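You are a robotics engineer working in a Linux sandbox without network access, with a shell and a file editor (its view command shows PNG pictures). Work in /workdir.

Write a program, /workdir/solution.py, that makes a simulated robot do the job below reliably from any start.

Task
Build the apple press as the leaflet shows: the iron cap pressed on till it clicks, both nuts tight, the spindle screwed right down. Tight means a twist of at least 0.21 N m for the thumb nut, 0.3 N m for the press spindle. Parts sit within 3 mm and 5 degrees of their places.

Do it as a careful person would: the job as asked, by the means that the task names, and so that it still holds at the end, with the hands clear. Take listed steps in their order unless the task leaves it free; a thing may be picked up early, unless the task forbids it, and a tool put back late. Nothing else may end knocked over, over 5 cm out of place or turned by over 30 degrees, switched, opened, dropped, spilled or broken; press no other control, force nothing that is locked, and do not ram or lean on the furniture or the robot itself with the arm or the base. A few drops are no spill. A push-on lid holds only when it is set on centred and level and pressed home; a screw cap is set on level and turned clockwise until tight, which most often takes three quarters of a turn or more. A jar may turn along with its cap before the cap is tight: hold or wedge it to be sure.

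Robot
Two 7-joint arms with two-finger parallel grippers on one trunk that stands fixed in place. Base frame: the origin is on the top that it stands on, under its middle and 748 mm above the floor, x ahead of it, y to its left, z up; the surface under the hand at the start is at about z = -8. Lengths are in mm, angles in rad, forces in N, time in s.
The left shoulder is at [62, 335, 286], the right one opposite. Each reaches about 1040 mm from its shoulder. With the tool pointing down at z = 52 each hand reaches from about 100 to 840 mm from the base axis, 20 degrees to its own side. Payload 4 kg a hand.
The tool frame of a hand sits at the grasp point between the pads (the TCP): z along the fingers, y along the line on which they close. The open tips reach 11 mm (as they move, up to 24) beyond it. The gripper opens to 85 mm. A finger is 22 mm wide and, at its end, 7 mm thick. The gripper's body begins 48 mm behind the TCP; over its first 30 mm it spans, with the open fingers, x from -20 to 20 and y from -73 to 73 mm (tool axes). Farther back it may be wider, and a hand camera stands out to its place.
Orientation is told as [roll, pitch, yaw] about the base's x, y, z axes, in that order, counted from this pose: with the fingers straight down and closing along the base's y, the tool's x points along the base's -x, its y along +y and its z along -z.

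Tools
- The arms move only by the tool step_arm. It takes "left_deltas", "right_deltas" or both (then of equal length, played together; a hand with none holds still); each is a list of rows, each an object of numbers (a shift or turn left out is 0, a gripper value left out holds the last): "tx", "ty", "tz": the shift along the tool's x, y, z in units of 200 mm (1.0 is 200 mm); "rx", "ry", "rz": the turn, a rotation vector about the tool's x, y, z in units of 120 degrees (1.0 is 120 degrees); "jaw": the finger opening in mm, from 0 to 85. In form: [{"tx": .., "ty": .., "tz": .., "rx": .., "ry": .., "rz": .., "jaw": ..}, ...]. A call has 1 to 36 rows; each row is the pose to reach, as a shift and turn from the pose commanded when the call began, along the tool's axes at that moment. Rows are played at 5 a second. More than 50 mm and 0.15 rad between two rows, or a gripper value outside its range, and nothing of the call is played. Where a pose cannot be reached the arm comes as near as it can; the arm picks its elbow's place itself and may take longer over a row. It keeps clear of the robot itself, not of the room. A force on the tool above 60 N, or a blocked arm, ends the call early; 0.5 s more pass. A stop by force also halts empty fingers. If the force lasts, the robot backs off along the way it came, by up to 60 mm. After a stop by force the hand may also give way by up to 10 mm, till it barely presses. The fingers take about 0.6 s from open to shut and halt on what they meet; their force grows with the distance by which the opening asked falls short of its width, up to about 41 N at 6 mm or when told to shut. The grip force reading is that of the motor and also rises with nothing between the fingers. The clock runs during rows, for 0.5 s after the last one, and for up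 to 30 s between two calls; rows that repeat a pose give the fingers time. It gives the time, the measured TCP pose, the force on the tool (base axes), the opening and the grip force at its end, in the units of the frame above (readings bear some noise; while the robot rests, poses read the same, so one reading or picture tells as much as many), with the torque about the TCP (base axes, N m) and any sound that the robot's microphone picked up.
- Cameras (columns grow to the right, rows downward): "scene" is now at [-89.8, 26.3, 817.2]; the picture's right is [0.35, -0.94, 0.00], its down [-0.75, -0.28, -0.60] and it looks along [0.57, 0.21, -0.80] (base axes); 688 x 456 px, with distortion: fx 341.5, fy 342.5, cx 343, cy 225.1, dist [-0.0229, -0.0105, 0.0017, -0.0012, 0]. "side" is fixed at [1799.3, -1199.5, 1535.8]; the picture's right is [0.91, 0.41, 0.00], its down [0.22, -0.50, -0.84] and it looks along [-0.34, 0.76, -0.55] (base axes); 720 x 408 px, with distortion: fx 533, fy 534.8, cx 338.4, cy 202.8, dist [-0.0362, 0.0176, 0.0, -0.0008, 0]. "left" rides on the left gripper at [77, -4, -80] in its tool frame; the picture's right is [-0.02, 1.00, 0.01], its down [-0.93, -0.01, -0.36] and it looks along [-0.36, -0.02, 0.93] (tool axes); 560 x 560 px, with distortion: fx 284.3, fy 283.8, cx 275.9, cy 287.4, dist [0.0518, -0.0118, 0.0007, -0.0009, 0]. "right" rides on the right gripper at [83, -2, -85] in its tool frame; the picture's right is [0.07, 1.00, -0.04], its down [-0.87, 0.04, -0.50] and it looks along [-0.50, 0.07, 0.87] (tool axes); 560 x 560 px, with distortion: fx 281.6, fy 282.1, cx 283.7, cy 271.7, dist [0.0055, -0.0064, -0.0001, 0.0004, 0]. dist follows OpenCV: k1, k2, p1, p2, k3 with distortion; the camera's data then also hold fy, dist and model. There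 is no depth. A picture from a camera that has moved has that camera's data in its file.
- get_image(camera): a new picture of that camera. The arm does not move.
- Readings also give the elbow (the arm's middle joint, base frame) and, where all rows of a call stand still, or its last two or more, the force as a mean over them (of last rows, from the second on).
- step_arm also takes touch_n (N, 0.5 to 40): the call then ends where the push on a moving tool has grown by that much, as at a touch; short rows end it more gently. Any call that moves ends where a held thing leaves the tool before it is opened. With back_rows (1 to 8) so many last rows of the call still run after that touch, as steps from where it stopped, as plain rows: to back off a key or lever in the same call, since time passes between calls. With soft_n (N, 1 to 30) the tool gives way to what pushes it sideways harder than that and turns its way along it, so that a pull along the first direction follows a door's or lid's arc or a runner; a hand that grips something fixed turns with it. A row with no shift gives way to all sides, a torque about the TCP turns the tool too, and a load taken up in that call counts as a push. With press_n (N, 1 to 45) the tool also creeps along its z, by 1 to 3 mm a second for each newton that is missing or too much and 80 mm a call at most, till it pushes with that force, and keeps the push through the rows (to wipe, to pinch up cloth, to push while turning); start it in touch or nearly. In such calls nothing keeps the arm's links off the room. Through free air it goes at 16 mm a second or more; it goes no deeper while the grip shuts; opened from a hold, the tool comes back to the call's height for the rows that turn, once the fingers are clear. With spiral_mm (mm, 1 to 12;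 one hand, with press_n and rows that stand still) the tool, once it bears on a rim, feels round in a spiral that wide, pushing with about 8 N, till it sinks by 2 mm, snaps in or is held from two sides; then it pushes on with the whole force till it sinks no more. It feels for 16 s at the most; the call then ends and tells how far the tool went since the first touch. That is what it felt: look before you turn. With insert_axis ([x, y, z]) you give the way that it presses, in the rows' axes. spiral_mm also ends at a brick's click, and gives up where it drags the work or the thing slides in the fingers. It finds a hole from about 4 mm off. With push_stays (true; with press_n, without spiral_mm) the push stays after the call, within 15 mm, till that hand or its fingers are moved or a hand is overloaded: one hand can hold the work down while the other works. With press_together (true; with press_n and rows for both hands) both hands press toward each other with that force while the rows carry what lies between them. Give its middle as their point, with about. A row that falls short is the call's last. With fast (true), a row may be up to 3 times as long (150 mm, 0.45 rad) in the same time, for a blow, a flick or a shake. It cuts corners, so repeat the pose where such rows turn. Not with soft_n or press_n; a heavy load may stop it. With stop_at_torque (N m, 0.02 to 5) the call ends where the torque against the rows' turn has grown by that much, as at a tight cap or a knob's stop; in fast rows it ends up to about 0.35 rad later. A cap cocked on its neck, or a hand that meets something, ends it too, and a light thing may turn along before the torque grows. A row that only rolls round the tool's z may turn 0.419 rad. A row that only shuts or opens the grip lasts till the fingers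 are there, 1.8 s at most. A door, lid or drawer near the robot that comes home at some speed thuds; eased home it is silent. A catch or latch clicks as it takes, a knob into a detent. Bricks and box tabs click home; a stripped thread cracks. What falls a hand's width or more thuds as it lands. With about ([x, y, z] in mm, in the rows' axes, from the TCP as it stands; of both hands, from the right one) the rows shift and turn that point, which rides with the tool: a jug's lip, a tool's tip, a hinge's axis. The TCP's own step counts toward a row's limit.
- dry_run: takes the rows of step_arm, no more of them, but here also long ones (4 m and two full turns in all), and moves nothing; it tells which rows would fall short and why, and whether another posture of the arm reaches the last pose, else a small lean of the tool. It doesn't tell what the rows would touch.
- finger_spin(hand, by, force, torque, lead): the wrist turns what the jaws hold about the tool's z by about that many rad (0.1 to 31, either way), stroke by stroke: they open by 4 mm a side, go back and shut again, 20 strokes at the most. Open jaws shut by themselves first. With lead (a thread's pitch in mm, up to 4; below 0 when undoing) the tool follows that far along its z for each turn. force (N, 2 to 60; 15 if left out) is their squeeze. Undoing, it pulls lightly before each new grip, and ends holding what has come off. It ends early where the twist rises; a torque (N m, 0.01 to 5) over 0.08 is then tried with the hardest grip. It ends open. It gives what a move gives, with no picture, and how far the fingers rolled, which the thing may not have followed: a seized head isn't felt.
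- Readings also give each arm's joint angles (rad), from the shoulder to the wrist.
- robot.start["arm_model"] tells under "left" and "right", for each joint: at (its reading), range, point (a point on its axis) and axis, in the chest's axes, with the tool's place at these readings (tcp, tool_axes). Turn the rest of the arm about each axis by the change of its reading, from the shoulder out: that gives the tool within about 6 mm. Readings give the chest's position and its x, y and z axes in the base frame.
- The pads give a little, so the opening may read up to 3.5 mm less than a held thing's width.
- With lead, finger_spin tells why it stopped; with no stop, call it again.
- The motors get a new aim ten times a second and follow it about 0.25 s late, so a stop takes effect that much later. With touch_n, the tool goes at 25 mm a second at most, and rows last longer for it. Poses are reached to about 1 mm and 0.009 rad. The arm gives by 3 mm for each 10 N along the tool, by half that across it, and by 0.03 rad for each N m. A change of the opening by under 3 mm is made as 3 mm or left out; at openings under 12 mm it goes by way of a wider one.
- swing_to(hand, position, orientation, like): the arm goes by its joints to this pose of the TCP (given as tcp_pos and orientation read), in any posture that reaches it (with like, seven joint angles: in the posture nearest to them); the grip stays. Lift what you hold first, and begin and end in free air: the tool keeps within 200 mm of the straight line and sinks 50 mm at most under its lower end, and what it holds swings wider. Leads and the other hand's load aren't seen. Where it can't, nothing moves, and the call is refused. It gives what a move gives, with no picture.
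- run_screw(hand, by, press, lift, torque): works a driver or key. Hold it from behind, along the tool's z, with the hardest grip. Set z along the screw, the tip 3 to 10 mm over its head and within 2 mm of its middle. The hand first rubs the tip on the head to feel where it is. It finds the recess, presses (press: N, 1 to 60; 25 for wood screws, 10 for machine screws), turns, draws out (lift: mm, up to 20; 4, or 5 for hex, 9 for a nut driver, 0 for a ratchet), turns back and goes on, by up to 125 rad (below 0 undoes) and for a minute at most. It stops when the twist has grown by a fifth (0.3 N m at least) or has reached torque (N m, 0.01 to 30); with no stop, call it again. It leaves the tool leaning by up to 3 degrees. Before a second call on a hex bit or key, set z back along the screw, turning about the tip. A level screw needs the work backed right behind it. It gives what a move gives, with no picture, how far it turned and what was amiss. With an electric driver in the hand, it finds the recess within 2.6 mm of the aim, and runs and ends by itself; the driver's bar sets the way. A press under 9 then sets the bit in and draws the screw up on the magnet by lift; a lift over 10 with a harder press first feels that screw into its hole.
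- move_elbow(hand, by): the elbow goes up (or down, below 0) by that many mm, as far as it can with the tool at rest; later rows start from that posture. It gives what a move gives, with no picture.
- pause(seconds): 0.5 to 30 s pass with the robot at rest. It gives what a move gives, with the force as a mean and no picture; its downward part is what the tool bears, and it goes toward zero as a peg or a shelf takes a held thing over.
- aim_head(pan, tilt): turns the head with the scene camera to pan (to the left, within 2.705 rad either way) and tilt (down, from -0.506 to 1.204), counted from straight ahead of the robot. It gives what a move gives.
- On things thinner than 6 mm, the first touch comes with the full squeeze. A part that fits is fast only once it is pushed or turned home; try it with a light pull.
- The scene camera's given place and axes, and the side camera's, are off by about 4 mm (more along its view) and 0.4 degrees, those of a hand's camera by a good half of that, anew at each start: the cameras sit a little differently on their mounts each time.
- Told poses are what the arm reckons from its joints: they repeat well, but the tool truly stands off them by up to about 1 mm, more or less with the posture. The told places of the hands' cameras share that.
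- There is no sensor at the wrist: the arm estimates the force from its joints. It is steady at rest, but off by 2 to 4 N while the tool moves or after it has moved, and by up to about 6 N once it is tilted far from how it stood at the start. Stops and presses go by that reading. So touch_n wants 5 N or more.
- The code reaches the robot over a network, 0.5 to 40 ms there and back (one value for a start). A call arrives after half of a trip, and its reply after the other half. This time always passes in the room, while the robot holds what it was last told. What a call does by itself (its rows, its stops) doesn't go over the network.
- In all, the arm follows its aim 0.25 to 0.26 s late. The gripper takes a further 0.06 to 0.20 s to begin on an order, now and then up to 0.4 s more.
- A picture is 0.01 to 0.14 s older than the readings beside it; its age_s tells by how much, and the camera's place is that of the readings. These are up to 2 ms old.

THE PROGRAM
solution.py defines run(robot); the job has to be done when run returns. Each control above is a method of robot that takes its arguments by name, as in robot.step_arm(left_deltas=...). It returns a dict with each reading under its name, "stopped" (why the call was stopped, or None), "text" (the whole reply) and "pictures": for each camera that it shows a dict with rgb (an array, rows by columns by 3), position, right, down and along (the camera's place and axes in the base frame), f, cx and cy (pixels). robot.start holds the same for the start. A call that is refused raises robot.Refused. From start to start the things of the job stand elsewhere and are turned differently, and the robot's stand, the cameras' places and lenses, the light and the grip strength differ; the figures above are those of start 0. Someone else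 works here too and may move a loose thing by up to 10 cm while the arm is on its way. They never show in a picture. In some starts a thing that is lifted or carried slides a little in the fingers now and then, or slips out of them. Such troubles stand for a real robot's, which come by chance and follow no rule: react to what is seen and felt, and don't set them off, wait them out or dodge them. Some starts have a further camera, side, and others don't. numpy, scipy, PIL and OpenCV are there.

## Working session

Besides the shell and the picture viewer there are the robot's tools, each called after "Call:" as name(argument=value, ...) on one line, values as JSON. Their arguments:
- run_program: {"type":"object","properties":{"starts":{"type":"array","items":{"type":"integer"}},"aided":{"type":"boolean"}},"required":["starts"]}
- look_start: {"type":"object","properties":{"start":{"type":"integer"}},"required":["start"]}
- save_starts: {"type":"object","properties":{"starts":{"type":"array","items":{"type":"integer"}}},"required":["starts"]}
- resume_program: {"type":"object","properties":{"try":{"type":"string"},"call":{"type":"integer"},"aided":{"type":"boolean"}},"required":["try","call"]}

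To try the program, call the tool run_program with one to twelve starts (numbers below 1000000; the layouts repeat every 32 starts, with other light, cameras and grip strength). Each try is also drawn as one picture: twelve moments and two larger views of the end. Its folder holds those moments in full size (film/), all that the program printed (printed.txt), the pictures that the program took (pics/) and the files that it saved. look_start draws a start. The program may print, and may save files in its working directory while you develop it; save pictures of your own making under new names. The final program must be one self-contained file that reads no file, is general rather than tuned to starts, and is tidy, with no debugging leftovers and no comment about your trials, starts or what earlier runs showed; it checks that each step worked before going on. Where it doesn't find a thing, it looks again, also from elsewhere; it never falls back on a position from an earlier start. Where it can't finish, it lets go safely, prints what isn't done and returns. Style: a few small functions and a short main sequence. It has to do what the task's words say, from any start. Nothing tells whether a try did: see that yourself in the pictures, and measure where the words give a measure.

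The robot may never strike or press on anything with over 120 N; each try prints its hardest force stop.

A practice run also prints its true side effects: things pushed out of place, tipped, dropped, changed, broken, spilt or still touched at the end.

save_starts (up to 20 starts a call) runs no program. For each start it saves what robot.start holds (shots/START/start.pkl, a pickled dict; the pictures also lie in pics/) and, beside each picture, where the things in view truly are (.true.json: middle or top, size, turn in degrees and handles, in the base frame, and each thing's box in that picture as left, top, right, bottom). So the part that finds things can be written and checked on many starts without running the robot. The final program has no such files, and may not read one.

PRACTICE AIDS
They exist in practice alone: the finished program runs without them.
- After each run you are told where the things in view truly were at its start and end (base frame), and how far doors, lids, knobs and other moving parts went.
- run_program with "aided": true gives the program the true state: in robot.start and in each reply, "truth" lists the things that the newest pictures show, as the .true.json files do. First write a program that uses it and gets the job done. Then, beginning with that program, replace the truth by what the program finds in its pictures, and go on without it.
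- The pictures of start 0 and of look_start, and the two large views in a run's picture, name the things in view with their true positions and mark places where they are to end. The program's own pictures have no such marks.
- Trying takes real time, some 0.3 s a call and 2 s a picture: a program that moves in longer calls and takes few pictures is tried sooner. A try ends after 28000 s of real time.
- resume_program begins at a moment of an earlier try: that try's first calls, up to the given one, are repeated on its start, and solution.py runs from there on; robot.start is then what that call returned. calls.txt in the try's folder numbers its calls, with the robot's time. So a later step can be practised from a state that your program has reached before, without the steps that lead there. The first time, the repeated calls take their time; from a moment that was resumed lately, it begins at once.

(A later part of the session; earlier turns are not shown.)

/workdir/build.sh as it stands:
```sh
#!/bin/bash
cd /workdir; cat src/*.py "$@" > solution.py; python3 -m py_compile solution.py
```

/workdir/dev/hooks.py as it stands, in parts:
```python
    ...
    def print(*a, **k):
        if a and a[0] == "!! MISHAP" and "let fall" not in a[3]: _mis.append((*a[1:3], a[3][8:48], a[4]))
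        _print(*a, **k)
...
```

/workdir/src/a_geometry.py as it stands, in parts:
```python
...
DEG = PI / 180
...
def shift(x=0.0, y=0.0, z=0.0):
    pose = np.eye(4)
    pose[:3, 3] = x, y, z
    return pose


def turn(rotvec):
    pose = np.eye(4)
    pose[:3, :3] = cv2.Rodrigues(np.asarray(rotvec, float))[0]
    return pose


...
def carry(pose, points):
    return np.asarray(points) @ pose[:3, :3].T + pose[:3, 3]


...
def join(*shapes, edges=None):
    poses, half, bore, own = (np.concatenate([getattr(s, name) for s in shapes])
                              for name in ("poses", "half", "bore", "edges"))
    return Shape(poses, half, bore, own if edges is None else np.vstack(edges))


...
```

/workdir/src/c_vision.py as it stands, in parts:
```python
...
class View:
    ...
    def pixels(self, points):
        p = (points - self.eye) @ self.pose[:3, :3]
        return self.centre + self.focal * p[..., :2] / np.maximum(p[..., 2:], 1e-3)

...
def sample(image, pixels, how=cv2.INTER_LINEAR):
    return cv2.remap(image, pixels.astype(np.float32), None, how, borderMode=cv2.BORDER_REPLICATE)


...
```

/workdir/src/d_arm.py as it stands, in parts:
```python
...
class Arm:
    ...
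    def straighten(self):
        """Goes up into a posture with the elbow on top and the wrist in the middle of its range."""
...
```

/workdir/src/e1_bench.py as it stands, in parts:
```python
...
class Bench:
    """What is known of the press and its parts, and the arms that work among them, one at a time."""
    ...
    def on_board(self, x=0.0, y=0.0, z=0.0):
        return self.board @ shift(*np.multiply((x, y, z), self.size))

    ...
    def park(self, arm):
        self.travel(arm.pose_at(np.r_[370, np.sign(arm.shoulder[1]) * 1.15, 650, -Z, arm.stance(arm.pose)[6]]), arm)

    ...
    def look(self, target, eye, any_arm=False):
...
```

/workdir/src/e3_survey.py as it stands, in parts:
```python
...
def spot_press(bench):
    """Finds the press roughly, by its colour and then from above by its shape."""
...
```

View /workdir/view/a.png

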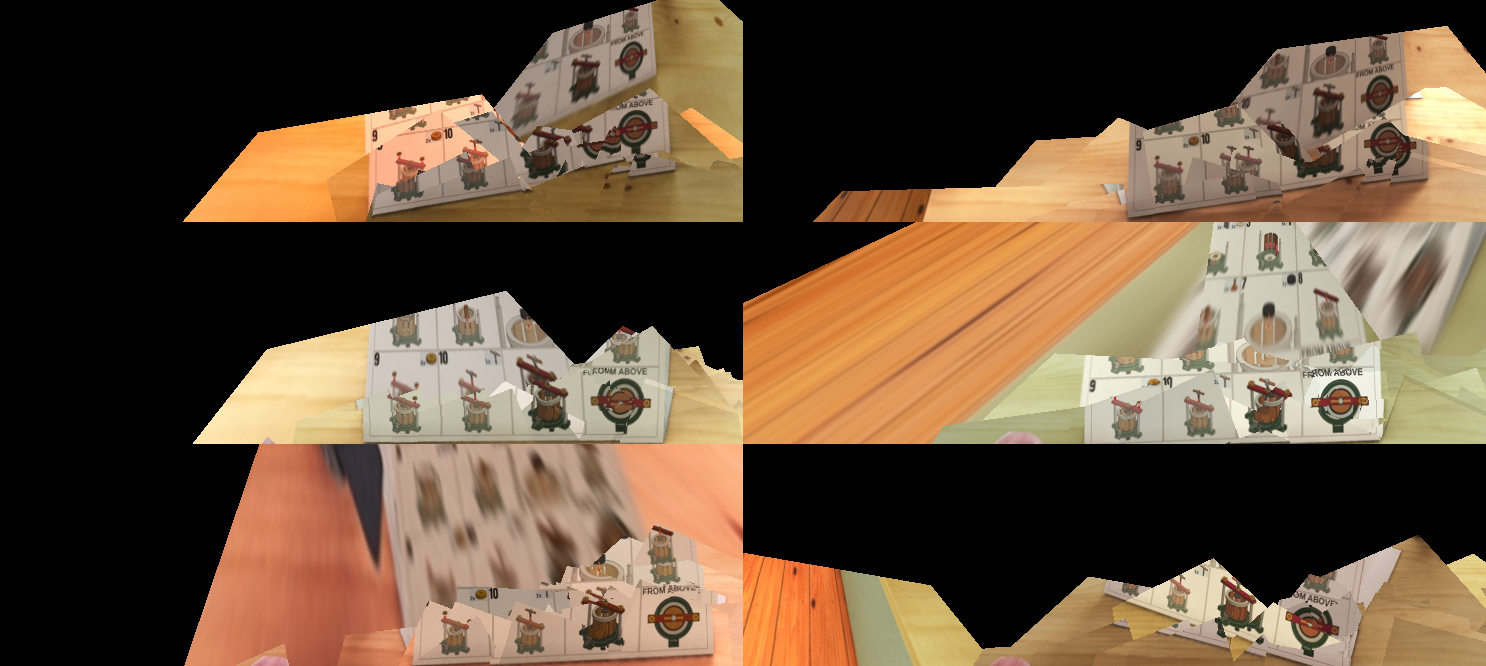

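```bash
cd /workdir; cat > dev/leaf.py <<'EOF'

def run(robot):
    bench = Bench(robot)
    left, right = bench.arms
    right.straighten(); bench.park(right); left.straighten()
    bench.press, bench.size, views = spot_press(bench); bench.board = bench.press
    v = bench.look(bench.on_board(-250, -180, 150)[:3, 3], bench.on_board(-30, -180, 350)[:3, 3], any_arm=True)
    plane = bench.board @ shift(-190) @ turn(Y * -20 * DEG)
    ys, zs = np.meshgrid(np.arange(-450, 130, 0.9), np.arange(330, -20, -0.9))
    G = carry(plane, np.dstack([0 * ys, ys, zs]))
    cv2.imwrite("leaf.png", np.uint8(sample(v.image, v.pixels(G), cv2.INTER_CUBIC).clip(0, 255))[:, :, ::-1])
EOF
./build.sh dev/hooks.py dev/leaf.py
```

```text
(no output)
```

Call:
run_program(starts=[72,73,74,75,77,78,50,63,35], aided=true)

```text
start 72: the program ran to its end; ended at 40 s after 12 calls; force stops 0; side effects: none; picture: runs/031_start72/film.png
truly, at the start (base frame, mm): oak stave middle [615.0, -122.0, 60.0], turned -83.0 degrees; oak stave middle [599.0, -86.0, 60.0], turned -94.0 degrees; oak stave middle [603.0, -41.0, 60.0], turned -99.0 degrees; oak stave middle [588.0, 4.0, 60.0], turned -84.0 degrees; oak stave middle [610.0, 48.0, 60.0], turned -94.0 degrees; oak stave middle [511.0, -120.0, 60.0], turned -92.0 degrees; oak stave middle [497.0, -78.0, 60.0], turned -94.0 degrees; oak stave middle [501.0, -33.0, 60.0], turned 88.0 degrees; oak stave middle [488.0, 16.0, 60.0], turned -93.0 degrees; oak stave middle [508.0, 56.0, 60.0], turned -99.0 degrees; drain ring middle [715.0, 511.0, 9.0], turned -83.0 degrees; spout sieve middle [708.0, 321.0, 26.0], turned -104.0 degrees; basket hoop middle [464.0, 457.0, 13.0], turned 125.0 degrees; wooden plunger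 middle [529.0, 608.0, 61.0], turned 81.0 degrees; cross beam middle [692.0, -73.0, 15.0], turned -107.0 degrees; iron cap middle [695.0, 593.0, 12.0], turned -143.0 degrees
truly, at the end (base frame, mm): oak stave middle [615.0, -122.0, 60.0], turned -83.0 degrees; oak stave middle [599.0, -86.0, 60.0], turned -94.0 degrees; oak stave middle [603.0, -41.0, 60.0], turned -99.0 degrees; oak stave middle [588.0, 4.0, 60.0], turned -84.0 degrees; oak stave middle [610.0, 48.0, 60.0], turned -94.0 degrees; oak stave middle [511.0, -120.0, 60.0], turned -92.0 degrees; oak stave middle [497.0, -78.0, 60.0], turned -94.0 degrees; oak stave middle [501.0, -33.0, 60.0], turned 88.0 degrees; oak stave middle [488.0, 16.0, 60.0], turned -93.0 degrees; oak stave middle [508.0, 56.0, 60.0], turned -99.0 degrees; drain ring middle [715.0, 511.0, 9.0], turned -83.0 degrees; spout sieve middle [708.0, 321.0, 26.0], turned -104.0 degrees; basket hoop middle [464.0, 457.0, 13.0], turned 125.0 degrees; wooden plunger middle [529.0, 608.0, 61.0], turned 81.0 degrees; cross beam middle [692.0, -73.0, 15.0], turned -107.0 degrees; iron cap middle [695.0, 593.0, 12.0], turned -143.0 degrees
       press spotted 0.7

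start 73: the program ran to its end; ended at 42 s after 12 calls; force stops 0; side effects: none; picture: runs/031_start73/film.png
truly, at the start (base frame, mm): oak stave middle [579.0, -145.0, 67.0], turned -95.0 degrees; oak stave middle [583.0, -100.0, 67.0], turned -95.0 degrees; oak stave middle [559.0, -52.0, 67.0], turned -78.0 degrees; oak stave middle [573.0, 0.0, 67.0], turned -104.0 degrees; oak stave middle [595.0, 35.0, 67.0], turned -95.0 degrees; oak stave middle [477.0, -136.0, 67.0], turned -95.0 degrees; oak stave middle [457.0, -87.0, 67.0], turned 82.0 degrees; oak stave middle [485.0, -46.0, 67.0], turned 82.0 degrees; oak stave middle [507.0, 18.0, 67.0], turned -93.0 degrees; oak stave middle [471.0, 30.0, 67.0], turned 78.0 degrees; drain ring middle [733.0, 495.0, 15.0], turned -101.0 degrees; spout sieve middle [695.0, 317.0, 32.0], turned -102.0 degrees; basket hoop middle [607.0, 403.0, 18.0], turned 124.0 degrees; wooden plunger middle [504.0, 648.0, 62.0], turned 151.0 degrees; cross beam middle [656.0, -98.0, 21.0], turned 71.0 degrees; iron cap middle [721.0, 393.0, 17.0], turned 98.0 degrees
truly, at the end (base frame, mm): oak stave middle [579.0, -145.0, 67.0], turned -95.0 degrees; oak stave middle [583.0, -100.0, 67.0], turned -95.0 degrees; oak stave middle [559.0, -52.0, 67.0], turned -78.0 degrees; oak stave middle [573.0, 0.0, 67.0], turned -104.0 degrees; oak stave middle [595.0, 35.0, 67.0], turned -95.0 degrees; oak stave middle [477.0, -136.0, 67.0], turned -95.0 degrees; oak stave middle [457.0, -87.0, 67.0], turned 82.0 degrees; oak stave middle [485.0, -46.0, 67.0], turned 82.0 degrees; oak stave middle [507.0, 18.0, 67.0], turned -93.0 degrees; oak stave middle [471.0, 30.0, 67.0], turned 78.0 degrees; drain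 ring middle [733.0, 495.0, 15.0], turned -101.0 degrees; spout sieve middle [695.0, 317.0, 32.0], turned -102.0 degrees; basket hoop middle [607.0, 403.0, 18.0], turned 124.0 degrees; wooden plunger middle [504.0, 648.0, 62.0], turned 151.0 degrees; cross beam middle [656.0, -98.0, 21.0], turned 71.0 degrees; iron cap middle [721.0, 393.0, 17.0], turned 98.0 degrees
       press spotted 0.78

start 74: the program ran to its end; ended at 43 s after 12 calls; force stops 0; side effects: none; picture: runs/031_start74/film.png
truly, at the start (base frame, mm): oak stave middle [538.0, -121.0, 64.0], turned -91.0 degrees; oak stave middle [556.0, -80.0, 64.0], turned -92.0 degrees; oak stave middle [557.0, -35.0, 64.0], turned -92.0 degrees; oak stave middle [558.0, 11.0, 64.0], turned -89.0 degrees; oak stave middle [577.0, 73.0, 64.0], turned -79.0 degrees; oak stave middle [450.0, -123.0, 64.0], turned -92.0 degrees; oak stave middle [451.0, -77.0, 64.0], turned -91.0 degrees; oak stave middle [453.0, -32.0, 64.0], turned -92.0 degrees; oak stave middle [454.0, 14.0, 64.0], turned -92.0 degrees; oak stave middle [455.0, 60.0, 64.0], turned 92.0 degrees; drain ring middle [613.0, 442.0, 11.0], turned 58.0 degrees; spout sieve middle [676.0, 312.0, 29.0], turned -97.0 degrees; basket hoop middle [397.0, 448.0, 15.0], turned 4.0 degrees; wooden plunger middle [358.0, 594.0, 62.0], turned 115.0 degrees; cross beam middle [659.0, -124.0, 18.0], turned -145.0 degrees; iron cap middle [696.0, 438.0, 14.0], turned 35.0 degrees
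truly, at the end (base frame, mm): oak stave middle [538.0, -121.0, 64.0], turned -91.0 degrees; oak stave middle [556.0, -80.0, 64.0], turned -92.0 degrees; oak stave middle [557.0, -35.0, 64.0], turned -92.0 degrees; oak stave middle [558.0, 11.0, 64.0], turned -89.0 degrees; oak stave middle [577.0, 73.0, 64.0], turned -79.0 degrees; oak stave middle [450.0, -123.0, 64.0], turned -92.0 degrees; oak stave middle [451.0, -77.0, 64.0], turned -91.0 degrees; oak stave middle [453.0, -32.0, 64.0], turned -92.0 degrees; oak stave middle [454.0, 14.0, 64.0], turned -92.0 degrees; oak stave middle [455.0, 60.0, 64.0], turned 92.0 degrees; drain ring middle [613.0, 442.0, 11.0], turned 58.0 degrees; spout sieve middle [676.0, 312.0, 29.0], turned -97.0 degrees; basket hoop middle [397.0, 448.0, 15.0], turned 4.0 degrees; wooden plunger middle [358.0, 594.0, 62.0], turned 115.0 degrees; cross beam middle [659.0, -124.0, 18.0], turned -145.0 degrees; iron cap middle [696.0, 438.0, 14.0], turned 35.0 degrees
       press spotted 0.79

start 75: the program ran to its end; ended at 39 s after 12 calls; force stops 0; side effects: none; picture: runs/031_start75/film.png
truly, at the start (base frame, mm): oak stave middle [758.0, -209.0, 67.0], turned -47.0 degrees; oak stave middle [717.0, -200.0, 67.0], turned -54.0 degrees; oak stave middle [698.0, -143.0, 67.0], turned -47.0 degrees; oak stave middle [668.0, -111.0, 67.0], turned -47.0 degrees; oak stave middle [617.0, -83.0, 67.0], turned -45.0 degrees; oak stave middle [683.0, -277.0, 67.0], turned -43.0 degrees; oak stave middle [653.0, -245.0, 67.0], turned -45.0 degrees; oak stave middle [623.0, -212.0, 67.0], turned -47.0 degrees; oak stave middle [572.0, -193.0, 67.0], turned -37.0 degrees; oak stave middle [563.0,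 -146.0, 67.0], turned -47.0 degrees; drain ring middle [421.0, 233.0, 16.0], turned 67.0 degrees; spout sieve middle [499.0, 177.0, 33.0], turned -32.0 degrees; basket hoop middle [312.0, 127.0, 20.0], turned 20.0 degrees; wooden plunger middle [142.0, 257.0, 63.0], turned 50.0 degrees; cross beam middle [755.0, -64.0, 22.0], turned -39.0 degrees; iron cap middle [326.0, 382.0, 19.0], turned 67.0 degrees
truly, at the end (base frame, mm): oak stave middle [758.0, -209.0, 67.0], turned -47.0 degrees; oak stave middle [717.0, -200.0, 67.0], turned -54.0 degrees; oak stave middle [698.0, -143.0, 67.0], turned -47.0 degrees; oak stave middle [668.0, -111.0, 67.0], turned -47.0 degrees; oak stave middle [617.0, -83.0, 67.0], turned -45.0 degrees; oak stave middle [683.0, -277.0, 67.0], turned -43.0 degrees; oak stave middle [653.0, -245.0, 67.0], turned -45.0 degrees; oak stave middle [623.0, -212.0, 67.0], turned -47.0 degrees; oak stave middle [572.0, -193.0, 67.0], turned -37.0 degrees; oak stave middle [563.0, -146.0, 67.0], turned -47.0 degrees; drain ring middle [421.0, 233.0, 16.0], turned 67.0 degrees; spout sieve middle [499.0, 177.0, 33.0], turned -32.0 degrees; basket hoop middle [312.0, 127.0, 20.0], turned 20.0 degrees; wooden plunger middle [142.0, 257.0, 63.0], turned 50.0 degrees; cross beam middle [755.0, -64.0, 22.0], turned -39.0 degrees; iron cap middle [326.0, 382.0, 19.0], turned 67.0 degrees
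       press spotted 0.83

start 77: the program ran to its end; ended at 41 s after 11 calls; force stops 0; side effects: none; picture: runs/031_start77/film.png
truly, at the start (base frame, mm): oak stave middle [277.0, -197.0, 62.0], turned -148.0 degrees; oak stave middle [321.0, -188.0, 62.0], turned 40.0 degrees; oak stave middle [353.0, -158.0, 62.0], turned 43.0 degrees; oak stave middle [385.0, -128.0, 62.0], turned -137.0 degrees; oak stave middle [410.0, -83.0, 62.0], turned -136.0 degrees; oak stave middle [204.0, -133.0, 62.0], turned -150.0 degrees; oak stave middle [252.0, -115.0, 62.0], turned -137.0 degrees; oak stave middle [284.0, -85.0, 62.0], turned -134.0 degrees; oak stave middle [303.0, -31.0, 62.0], turned -119.0 degrees; oak stave middle [348.0, -25.0, 62.0], turned 46.0 degrees; drain ring middle [704.0, 135.0, 11.0], turned 7.0 degrees; spout sieve middle [683.0, 45.0, 28.0], turned -146.0 degrees; basket hoop middle [607.0, 216.0, 15.0], turned -118.0 degrees; wooden plunger middle [658.0, 431.0, 58.0], turned 145.0 degrees; cross beam middle [336.0, -259.0, 18.0], turned 44.0 degrees; iron cap middle [853.0, 211.0, 14.0], turned 169.0 degrees
truly, at the end (base frame, mm): oak stave middle [277.0, -197.0, 62.0], turned -148.0 degrees; oak stave middle [321.0, -188.0, 62.0], turned 40.0 degrees; oak stave middle [353.0, -158.0, 62.0], turned 43.0 degrees; oak stave middle [385.0, -128.0, 62.0], turned -137.0 degrees; oak stave middle [410.0, -83.0, 62.0], turned -136.0 degrees; oak stave middle [204.0, -133.0, 62.0], turned -150.0 degrees; oak stave middle [252.0, -115.0, 62.0], turned -137.0 degrees; oak stave middle [284.0, -85.0, 62.0], turned -134.0 degrees; oak stave middle [303.0, -31.0, 62.0], turned -119.0 degrees; oak stave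 middle [348.0, -25.0, 62.0], turned 46.0 degrees; drain ring middle [704.0, 135.0, 11.0], turned 7.0 degrees; spout sieve middle [683.0, 45.0, 28.0], turned -146.0 degrees; basket hoop middle [607.0, 216.0, 15.0], turned -118.0 degrees; wooden plunger middle [658.0, 431.0, 58.0], turned 145.0 degrees; cross beam middle [336.0, -259.0, 18.0], turned 44.0 degrees; iron cap middle [853.0, 211.0, 14.0], turned 169.0 degrees
       press spotted 0.78

start 78: the program ran to its end; ended at 40 s after 12 calls; force stops 0; side effects: none; picture: runs/031_start78/film.png
truly, at the start (base frame, mm): oak stave middle [574.0, -36.0, 58.0], turned -88.0 degrees; oak stave middle [566.0, 22.0, 58.0], turned -81.0 degrees; oak stave middle [592.0, 59.0, 58.0], turned 94.0 degrees; oak stave middle [588.0, 101.0, 58.0], turned -85.0 degrees; oak stave middle [584.0, 144.0, 58.0], turned -85.0 degrees; oak stave middle [502.0, -35.0, 58.0], turned -85.0 degrees; oak stave middle [518.0, 19.0, 58.0], turned -96.0 degrees; oak stave middle [494.0, 50.0, 58.0], turned -85.0 degrees; oak stave middle [491.0, 93.0, 58.0], turned -85.0 degrees; oak stave middle [504.0, 145.0, 58.0], turned -80.0 degrees; drain ring middle [589.0, 514.0, 8.0], turned 102.0 degrees; spout sieve middle [622.0, 417.0, 25.0], turned -75.0 degrees; basket hoop middle [448.0, 502.0, 12.0], turned -78.0 degrees; wooden plunger middle [380.0, 692.0, 54.0], turned -18.0 degrees; cross beam middle [655.0, 46.0, 15.0], turned -96.0 degrees; iron cap middle [655.0, 617.0, 11.0], turned -37.0 degrees
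truly, at the end (base frame, mm): oak stave middle [574.0, -36.0, 58.0], turned -88.0 degrees; oak stave middle [566.0, 22.0, 58.0], turned -81.0 degrees; oak stave middle [592.0, 59.0, 58.0], turned 94.0 degrees; oak stave middle [588.0, 101.0, 58.0], turned -85.0 degrees; oak stave middle [584.0, 144.0, 58.0], turned -85.0 degrees; oak stave middle [502.0, -35.0, 58.0], turned -85.0 degrees; oak stave middle [518.0, 19.0, 58.0], turned -96.0 degrees; oak stave middle [494.0, 50.0, 58.0], turned -85.0 degrees; oak stave middle [491.0, 93.0, 58.0], turned -85.0 degrees; oak stave middle [504.0, 145.0, 58.0], turned -80.0 degrees; drain ring middle [589.0, 514.0, 8.0], turned 102.0 degrees; spout sieve middle [622.0, 417.0, 25.0], turned -75.0 degrees; basket hoop middle [448.0, 502.0, 12.0], turned -78.0 degrees; wooden plunger middle [380.0, 692.0, 54.0], turned -18.0 degrees; cross beam middle [655.0, 46.0, 15.0], turned -96.0 degrees; iron cap middle [655.0, 617.0, 11.0], turned -37.0 degrees
       press spotted 0.8

start 50: the program ran to its end; ended at 41 s after 14 calls; force stops 0; side effects: none; picture: runs/031_start50/film.png
truly, at the start (base frame, mm): oak stave middle [754.0, -215.0, 58.0], turned -48.0 degrees; oak stave middle [710.0, -192.0, 58.0], turned -39.0 degrees; oak stave middle [678.0, -158.0, 58.0], turned 144.0 degrees; oak stave middle [668.0, -120.0, 58.0], turned 134.0 degrees; oak stave middle [632.0, -106.0, 58.0], turned -46.0 degrees; oak stave middle [694.0, -267.0, 58.0], turned -58.0 degrees; oak stave middle [653.0, -249.0, 58.0], turned -48.0 degrees; oak stave middle [625.0, -217.0, 58.0], turned 135.0 degrees; oak stave middle [571.0, -195.0, 58.0], turned -44.0 degrees; oak stave middle [567.0, -154.0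, 58.0], turned -48.0 degrees; drain ring middle [448.0, 202.0, 9.0], turned 90.0 degrees; spout sieve middle [511.0, 154.0, 25.0], turned -45.0 degrees; basket hoop middle [325.0, 86.0, 12.0], turned -61.0 degrees; wooden plunger middle [229.0, 216.0, 59.0], turned -130.0 degrees; cross beam middle [746.0, -118.0, 15.0], turned 144.0 degrees; iron cap middle [393.0, 370.0, 11.0], turned -119.0 degrees
truly, at the end (base frame, mm): oak stave middle [754.0, -215.0, 58.0], turned -48.0 degrees; oak stave middle [710.0, -192.0, 58.0], turned -39.0 degrees; oak stave middle [678.0, -158.0, 58.0], turned 144.0 degrees; oak stave middle [668.0, -120.0, 58.0], turned 134.0 degrees; oak stave middle [632.0, -106.0, 58.0], turned -46.0 degrees; oak stave middle [694.0, -267.0, 58.0], turned -58.0 degrees; oak stave middle [653.0, -249.0, 58.0], turned -48.0 degrees; oak stave middle [625.0, -217.0, 58.0], turned 135.0 degrees; oak stave middle [571.0, -195.0, 58.0], turned -44.0 degrees; oak stave middle [567.0, -154.0, 58.0], turned -48.0 degrees; drain ring middle [448.0, 202.0, 9.0], turned 90.0 degrees; spout sieve middle [511.0, 154.0, 25.0], turned -45.0 degrees; basket hoop middle [325.0, 86.0, 12.0], turned -61.0 degrees; wooden plunger middle [229.0, 216.0, 59.0], turned -130.0 degrees; cross beam middle [746.0, -118.0, 15.0], turned 144.0 degrees; iron cap middle [393.0, 370.0, 11.0], turned -119.0 degrees
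       press spotted 0.7

start 63: the program ran to its end; ended at 42 s after 11 calls; force stops 0; side effects: none; picture: runs/031_start63/film.png
truly, at the start (base frame, mm): oak stave middle [581.0, -179.0, 57.0], turned -100.0 degrees; oak stave middle [568.0, -137.0, 57.0], turned -95.0 degrees; oak stave middle [552.0, -96.0, 57.0], turned -105.0 degrees; oak stave middle [575.0, -50.0, 57.0], turned -95.0 degrees; oak stave middle [579.0, -6.0, 57.0], turned -95.0 degrees; oak stave middle [446.0, -191.0, 57.0], turned -90.0 degrees; oak stave middle [468.0, -129.0, 57.0], turned -95.0 degrees; oak stave middle [472.0, -85.0, 57.0], turned -95.0 degrees; oak stave middle [475.0, -41.0, 57.0], turned -95.0 degrees; oak stave middle [479.0, 3.0, 57.0], turned -95.0 degrees; drain ring middle [673.0, 338.0, 6.0], turned -169.0 degrees; spout sieve middle [667.0, 263.0, 23.0], turned -102.0 degrees; basket hoop middle [519.0, 348.0, 10.0], turned 107.0 degrees; wooden plunger middle [436.0, 552.0, 58.0], turned -88.0 degrees; cross beam middle [656.0, -186.0, 13.0], turned -60.0 degrees; iron cap middle [716.0, 469.0, 9.0], turned 105.0 degrees
truly, at the end (base frame, mm): oak stave middle [581.0, -179.0, 57.0], turned -100.0 degrees; oak stave middle [568.0, -137.0, 57.0], turned -95.0 degrees; oak stave middle [552.0, -96.0, 57.0], turned -105.0 degrees; oak stave middle [575.0, -50.0, 57.0], turned -95.0 degrees; oak stave middle [579.0, -6.0, 57.0], turned -95.0 degrees; oak stave middle [446.0, -191.0, 57.0], turned -90.0 degrees; oak stave middle [468.0, -129.0, 57.0], turned -95.0 degrees; oak stave middle [472.0, -85.0, 57.0], turned -95.0 degrees; oak stave middle [475.0, -41.0, 57.0], turned -95.0 degrees; oak stave middle [479.0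, 3.0, 57.0], turned -95.0 degrees; drain ring middle [673.0, 338.0, 6.0], turned -169.0 degrees; spout sieve middle [667.0, 263.0, 23.0], turned -102.0 degrees; basket hoop middle [519.0, 348.0, 10.0], turned 107.0 degrees; wooden plunger middle [436.0, 552.0, 58.0], turned -88.0 degrees; cross beam middle [656.0, -186.0, 13.0], turned -60.0 degrees; iron cap middle [716.0, 469.0, 9.0], turned 105.0 degrees
       press spotted 0.81

start 35: the program ran to its end; ended at 42 s after 13 calls; force stops 0; side effects: none; picture: runs/031_start35/film.png
truly, at the start (base frame, mm): oak stave middle [517.0, -150.0, 61.0], turned -86.0 degrees; oak stave middle [492.0, -114.0, 61.0], turned -71.0 degrees; oak stave middle [530.0, -52.0, 61.0], turned -91.0 degrees; oak stave middle [509.0, -17.0, 61.0], turned -86.0 degrees; oak stave middle [506.0, 27.0, 61.0], turned -86.0 degrees; oak stave middle [417.0, -156.0, 61.0], turned -86.0 degrees; oak stave middle [393.0, -99.0, 61.0], turned -72.0 degrees; oak stave middle [411.0, -68.0, 61.0], turned -86.0 degrees; oak stave middle [385.0, -23.0, 61.0], turned -78.0 degrees; oak stave middle [405.0, 20.0, 61.0], turned -86.0 degrees; drain ring middle [574.0, 401.0, 10.0], turned -49.0 degrees; spout sieve middle [580.0, 308.0, 27.0], turned -86.0 degrees; basket hoop middle [348.0, 432.0, 14.0], turned 118.0 degrees; wooden plunger middle [311.0, 607.0, 56.0], turned -123.0 degrees; cross beam middle [585.0, -139.0, 16.0], turned -108.0 degrees; iron cap middle [585.0, 521.0, 13.0], turned 48.0 degrees
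truly, at the end (base frame, mm): oak stave middle [517.0, -150.0, 61.0], turned -86.0 degrees; oak stave middle [492.0, -114.0, 61.0], turned -71.0 degrees; oak stave middle [530.0, -52.0, 61.0], turned -91.0 degrees; oak stave middle [509.0, -17.0, 61.0], turned -86.0 degrees; oak stave middle [506.0, 27.0, 61.0], turned -86.0 degrees; oak stave middle [417.0, -156.0, 61.0], turned -86.0 degrees; oak stave middle [393.0, -99.0, 61.0], turned -72.0 degrees; oak stave middle [411.0, -68.0, 61.0], turned -86.0 degrees; oak stave middle [385.0, -23.0, 61.0], turned -78.0 degrees; oak stave middle [405.0, 20.0, 61.0], turned -86.0 degrees; drain ring middle [574.0, 401.0, 10.0], turned -49.0 degrees; spout sieve middle [580.0, 308.0, 27.0], turned -86.0 degrees; basket hoop middle [348.0, 432.0, 14.0], turned 118.0 degrees; wooden plunger middle [311.0, 607.0, 56.0], turned -123.0 degrees; cross beam middle [585.0, -139.0, 16.0], turned -108.0 degrees; iron cap middle [585.0, 521.0, 13.0], turned 48.0 degrees
       press spotted 0.75
```

```bash
cd /workdir; ./build.sh dev/hooks.py; python3 -c "
import cv2,glob,numpy as np
I=[cv2.imread(f) for f in sorted(glob.glob('runs/031_*/leaf.png'))]
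cv2.imwrite('view/a.png',np.vstack([np.hstack(I[k:k+3]) for k in (0,3,6)]))"
```

```text
(no output)
```

View /workdir/view/a.png

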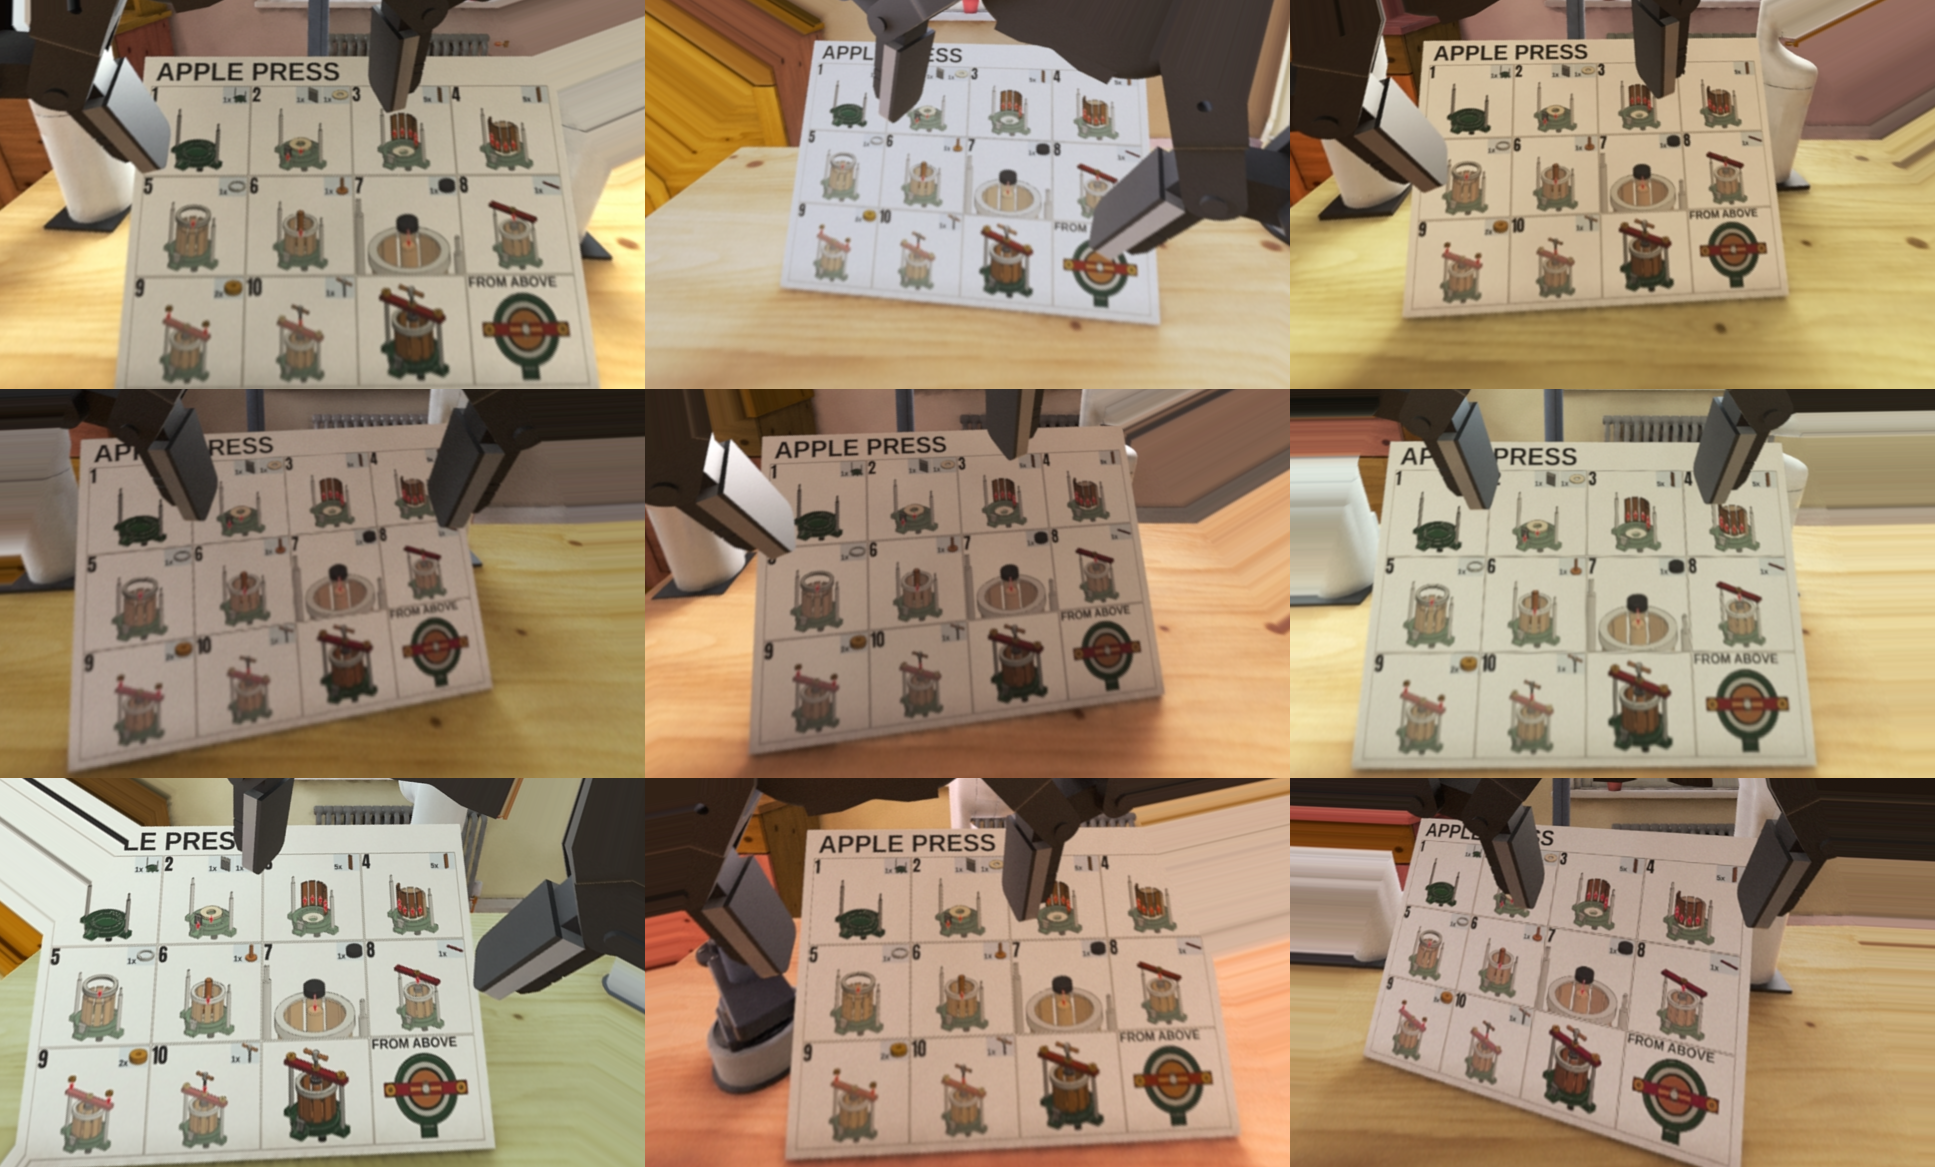

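```bash
cd /workdir/dev; cat > t54.py <<'EOF'
import glob,re,sys,numpy as np
from collections import defaultdict
R=defaultdict(list)
for f in sorted(sum((glob.glob(f'../runs/{k}_*/printed.txt') for k in sys.argv[1:]),[])):
    cur=None
    for l in open(f):
        if l.startswith('== '):
            w=l.split(); cur=[] if w[-1]=='True' else None
            if cur is not None: R[w[1]].append(cur)
        elif 'MISHAP' in l:
            if cur is not None: cur.append('X')
            cur=None
        elif cur is not None and l.strip().startswith('down'): cur.append('%.1f'%float(re.findall(r'-?[\d.]+',l)[2]))
        elif cur is not None and ' spiral ' in l: cur.append('s')
for k,v in R.items():
    first=[float(c[0]) for c in v if len(c)==1 and c[0]!='X']
    print(k,len(v),'direct',len(first),np.percentile(first,[0,10,50,90,100]).round(1))
    print('    ',' | '.join(' '.join(c) for c in v if len(c)>(3 if k=='stave' else 1))[:1500])
EOF
python3 t54.py 028 029 030
```

```text
sieve 40 direct 26 [-0.3  0.2  0.4  1.   1.2]
     19.0 s 0.5 | 20.1 s 0.6 | 21.6 s 21.3 24.5 s 23.5 27.9 s 26.9 X | 19.1 s 15.0 14.7 s 11.8 11.4 s 9.0 X | 15.6 s 15.2 20.4 s 18.8 19.5 s 18.8 X | 13.7 s 7.2 7.4 s 5.3 8.8 s 7.3 X | 18.5 s 1.1 | 20.4 s 20.2 0.8 | 20.0 s 0.4 | 22.0 s 2.9 25.3 s 25.0 21.1 s 2.1 | 20.2 s 0.3
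ring 42 direct 34 [-2.1 -1.8 -0.8 -0.2  0.2]
     -0.3 X
stave 373 direct 288 [-0.5  0.3  0.8  1.3  2.5]
     4.7 s 3.3 1.4 | 22.0 s 2.9 21.0 s 2.4 | 23.9 s 22.1 2.8 s 1.0 | 4.5 s 3.7 20.8 s 3.7 1.3 | 19.5 s 16.5 1.0 | 21.6 s 19.4 0.8 | 20.7 s 3.2 19.2 s 18.3 22.6 s 2.8 X | 4.8 s 3.6 19.5 s 0.6 | 5.8 s 4.2 1.6 | 21.0 s 18.2 19.4 s 16.8 19.7 s 17.2 X
hoop 40 direct 29 [-0.1  0.1  3.3  5.6  6.3]
     10.7 s 10.1 9.8 s 9.3 9.3 s 8.9 X | 11.9 s 11.5 9.9 s 9.2 7.9 s 6.9 | 7.1 s 6.3 | 5.7 X | 8.4 s 8.0 10.8 s 10.4 9.6 s 9.6 X | 7.4 s 3.2
plunger 39 direct 31 [-1.  -0.8 -0.2  0.6  1.2]
     9.8 s 9.4 0.5
cap 39 direct 34 [-2.2 -0.5  0.   0.6  1.6]
     0.1 X
beam 45 direct 31 [-0.6 -0.3  0.3  0.8  0.9]
     27.1 s 0.2
nut 72 direct 57 [-2.4 -1.7 -0.3  0.9  1.7]
     -0.4 X | 6.7 s -1.3 | 5.6 s -1.9
spindle 40 direct 23 [-3.5 -3.  -1.2  1.6  2.5]
     14.0 s 0.8 | 13.6 s -6.0 | 13.7 s 0.8 | 14.8 s 14.5 2.6 | 13.8 s -2.2 | 12.4 s 10.4 12.6 s 10.5 13.3 s 11.3 X | 14.9 s -3.5
```

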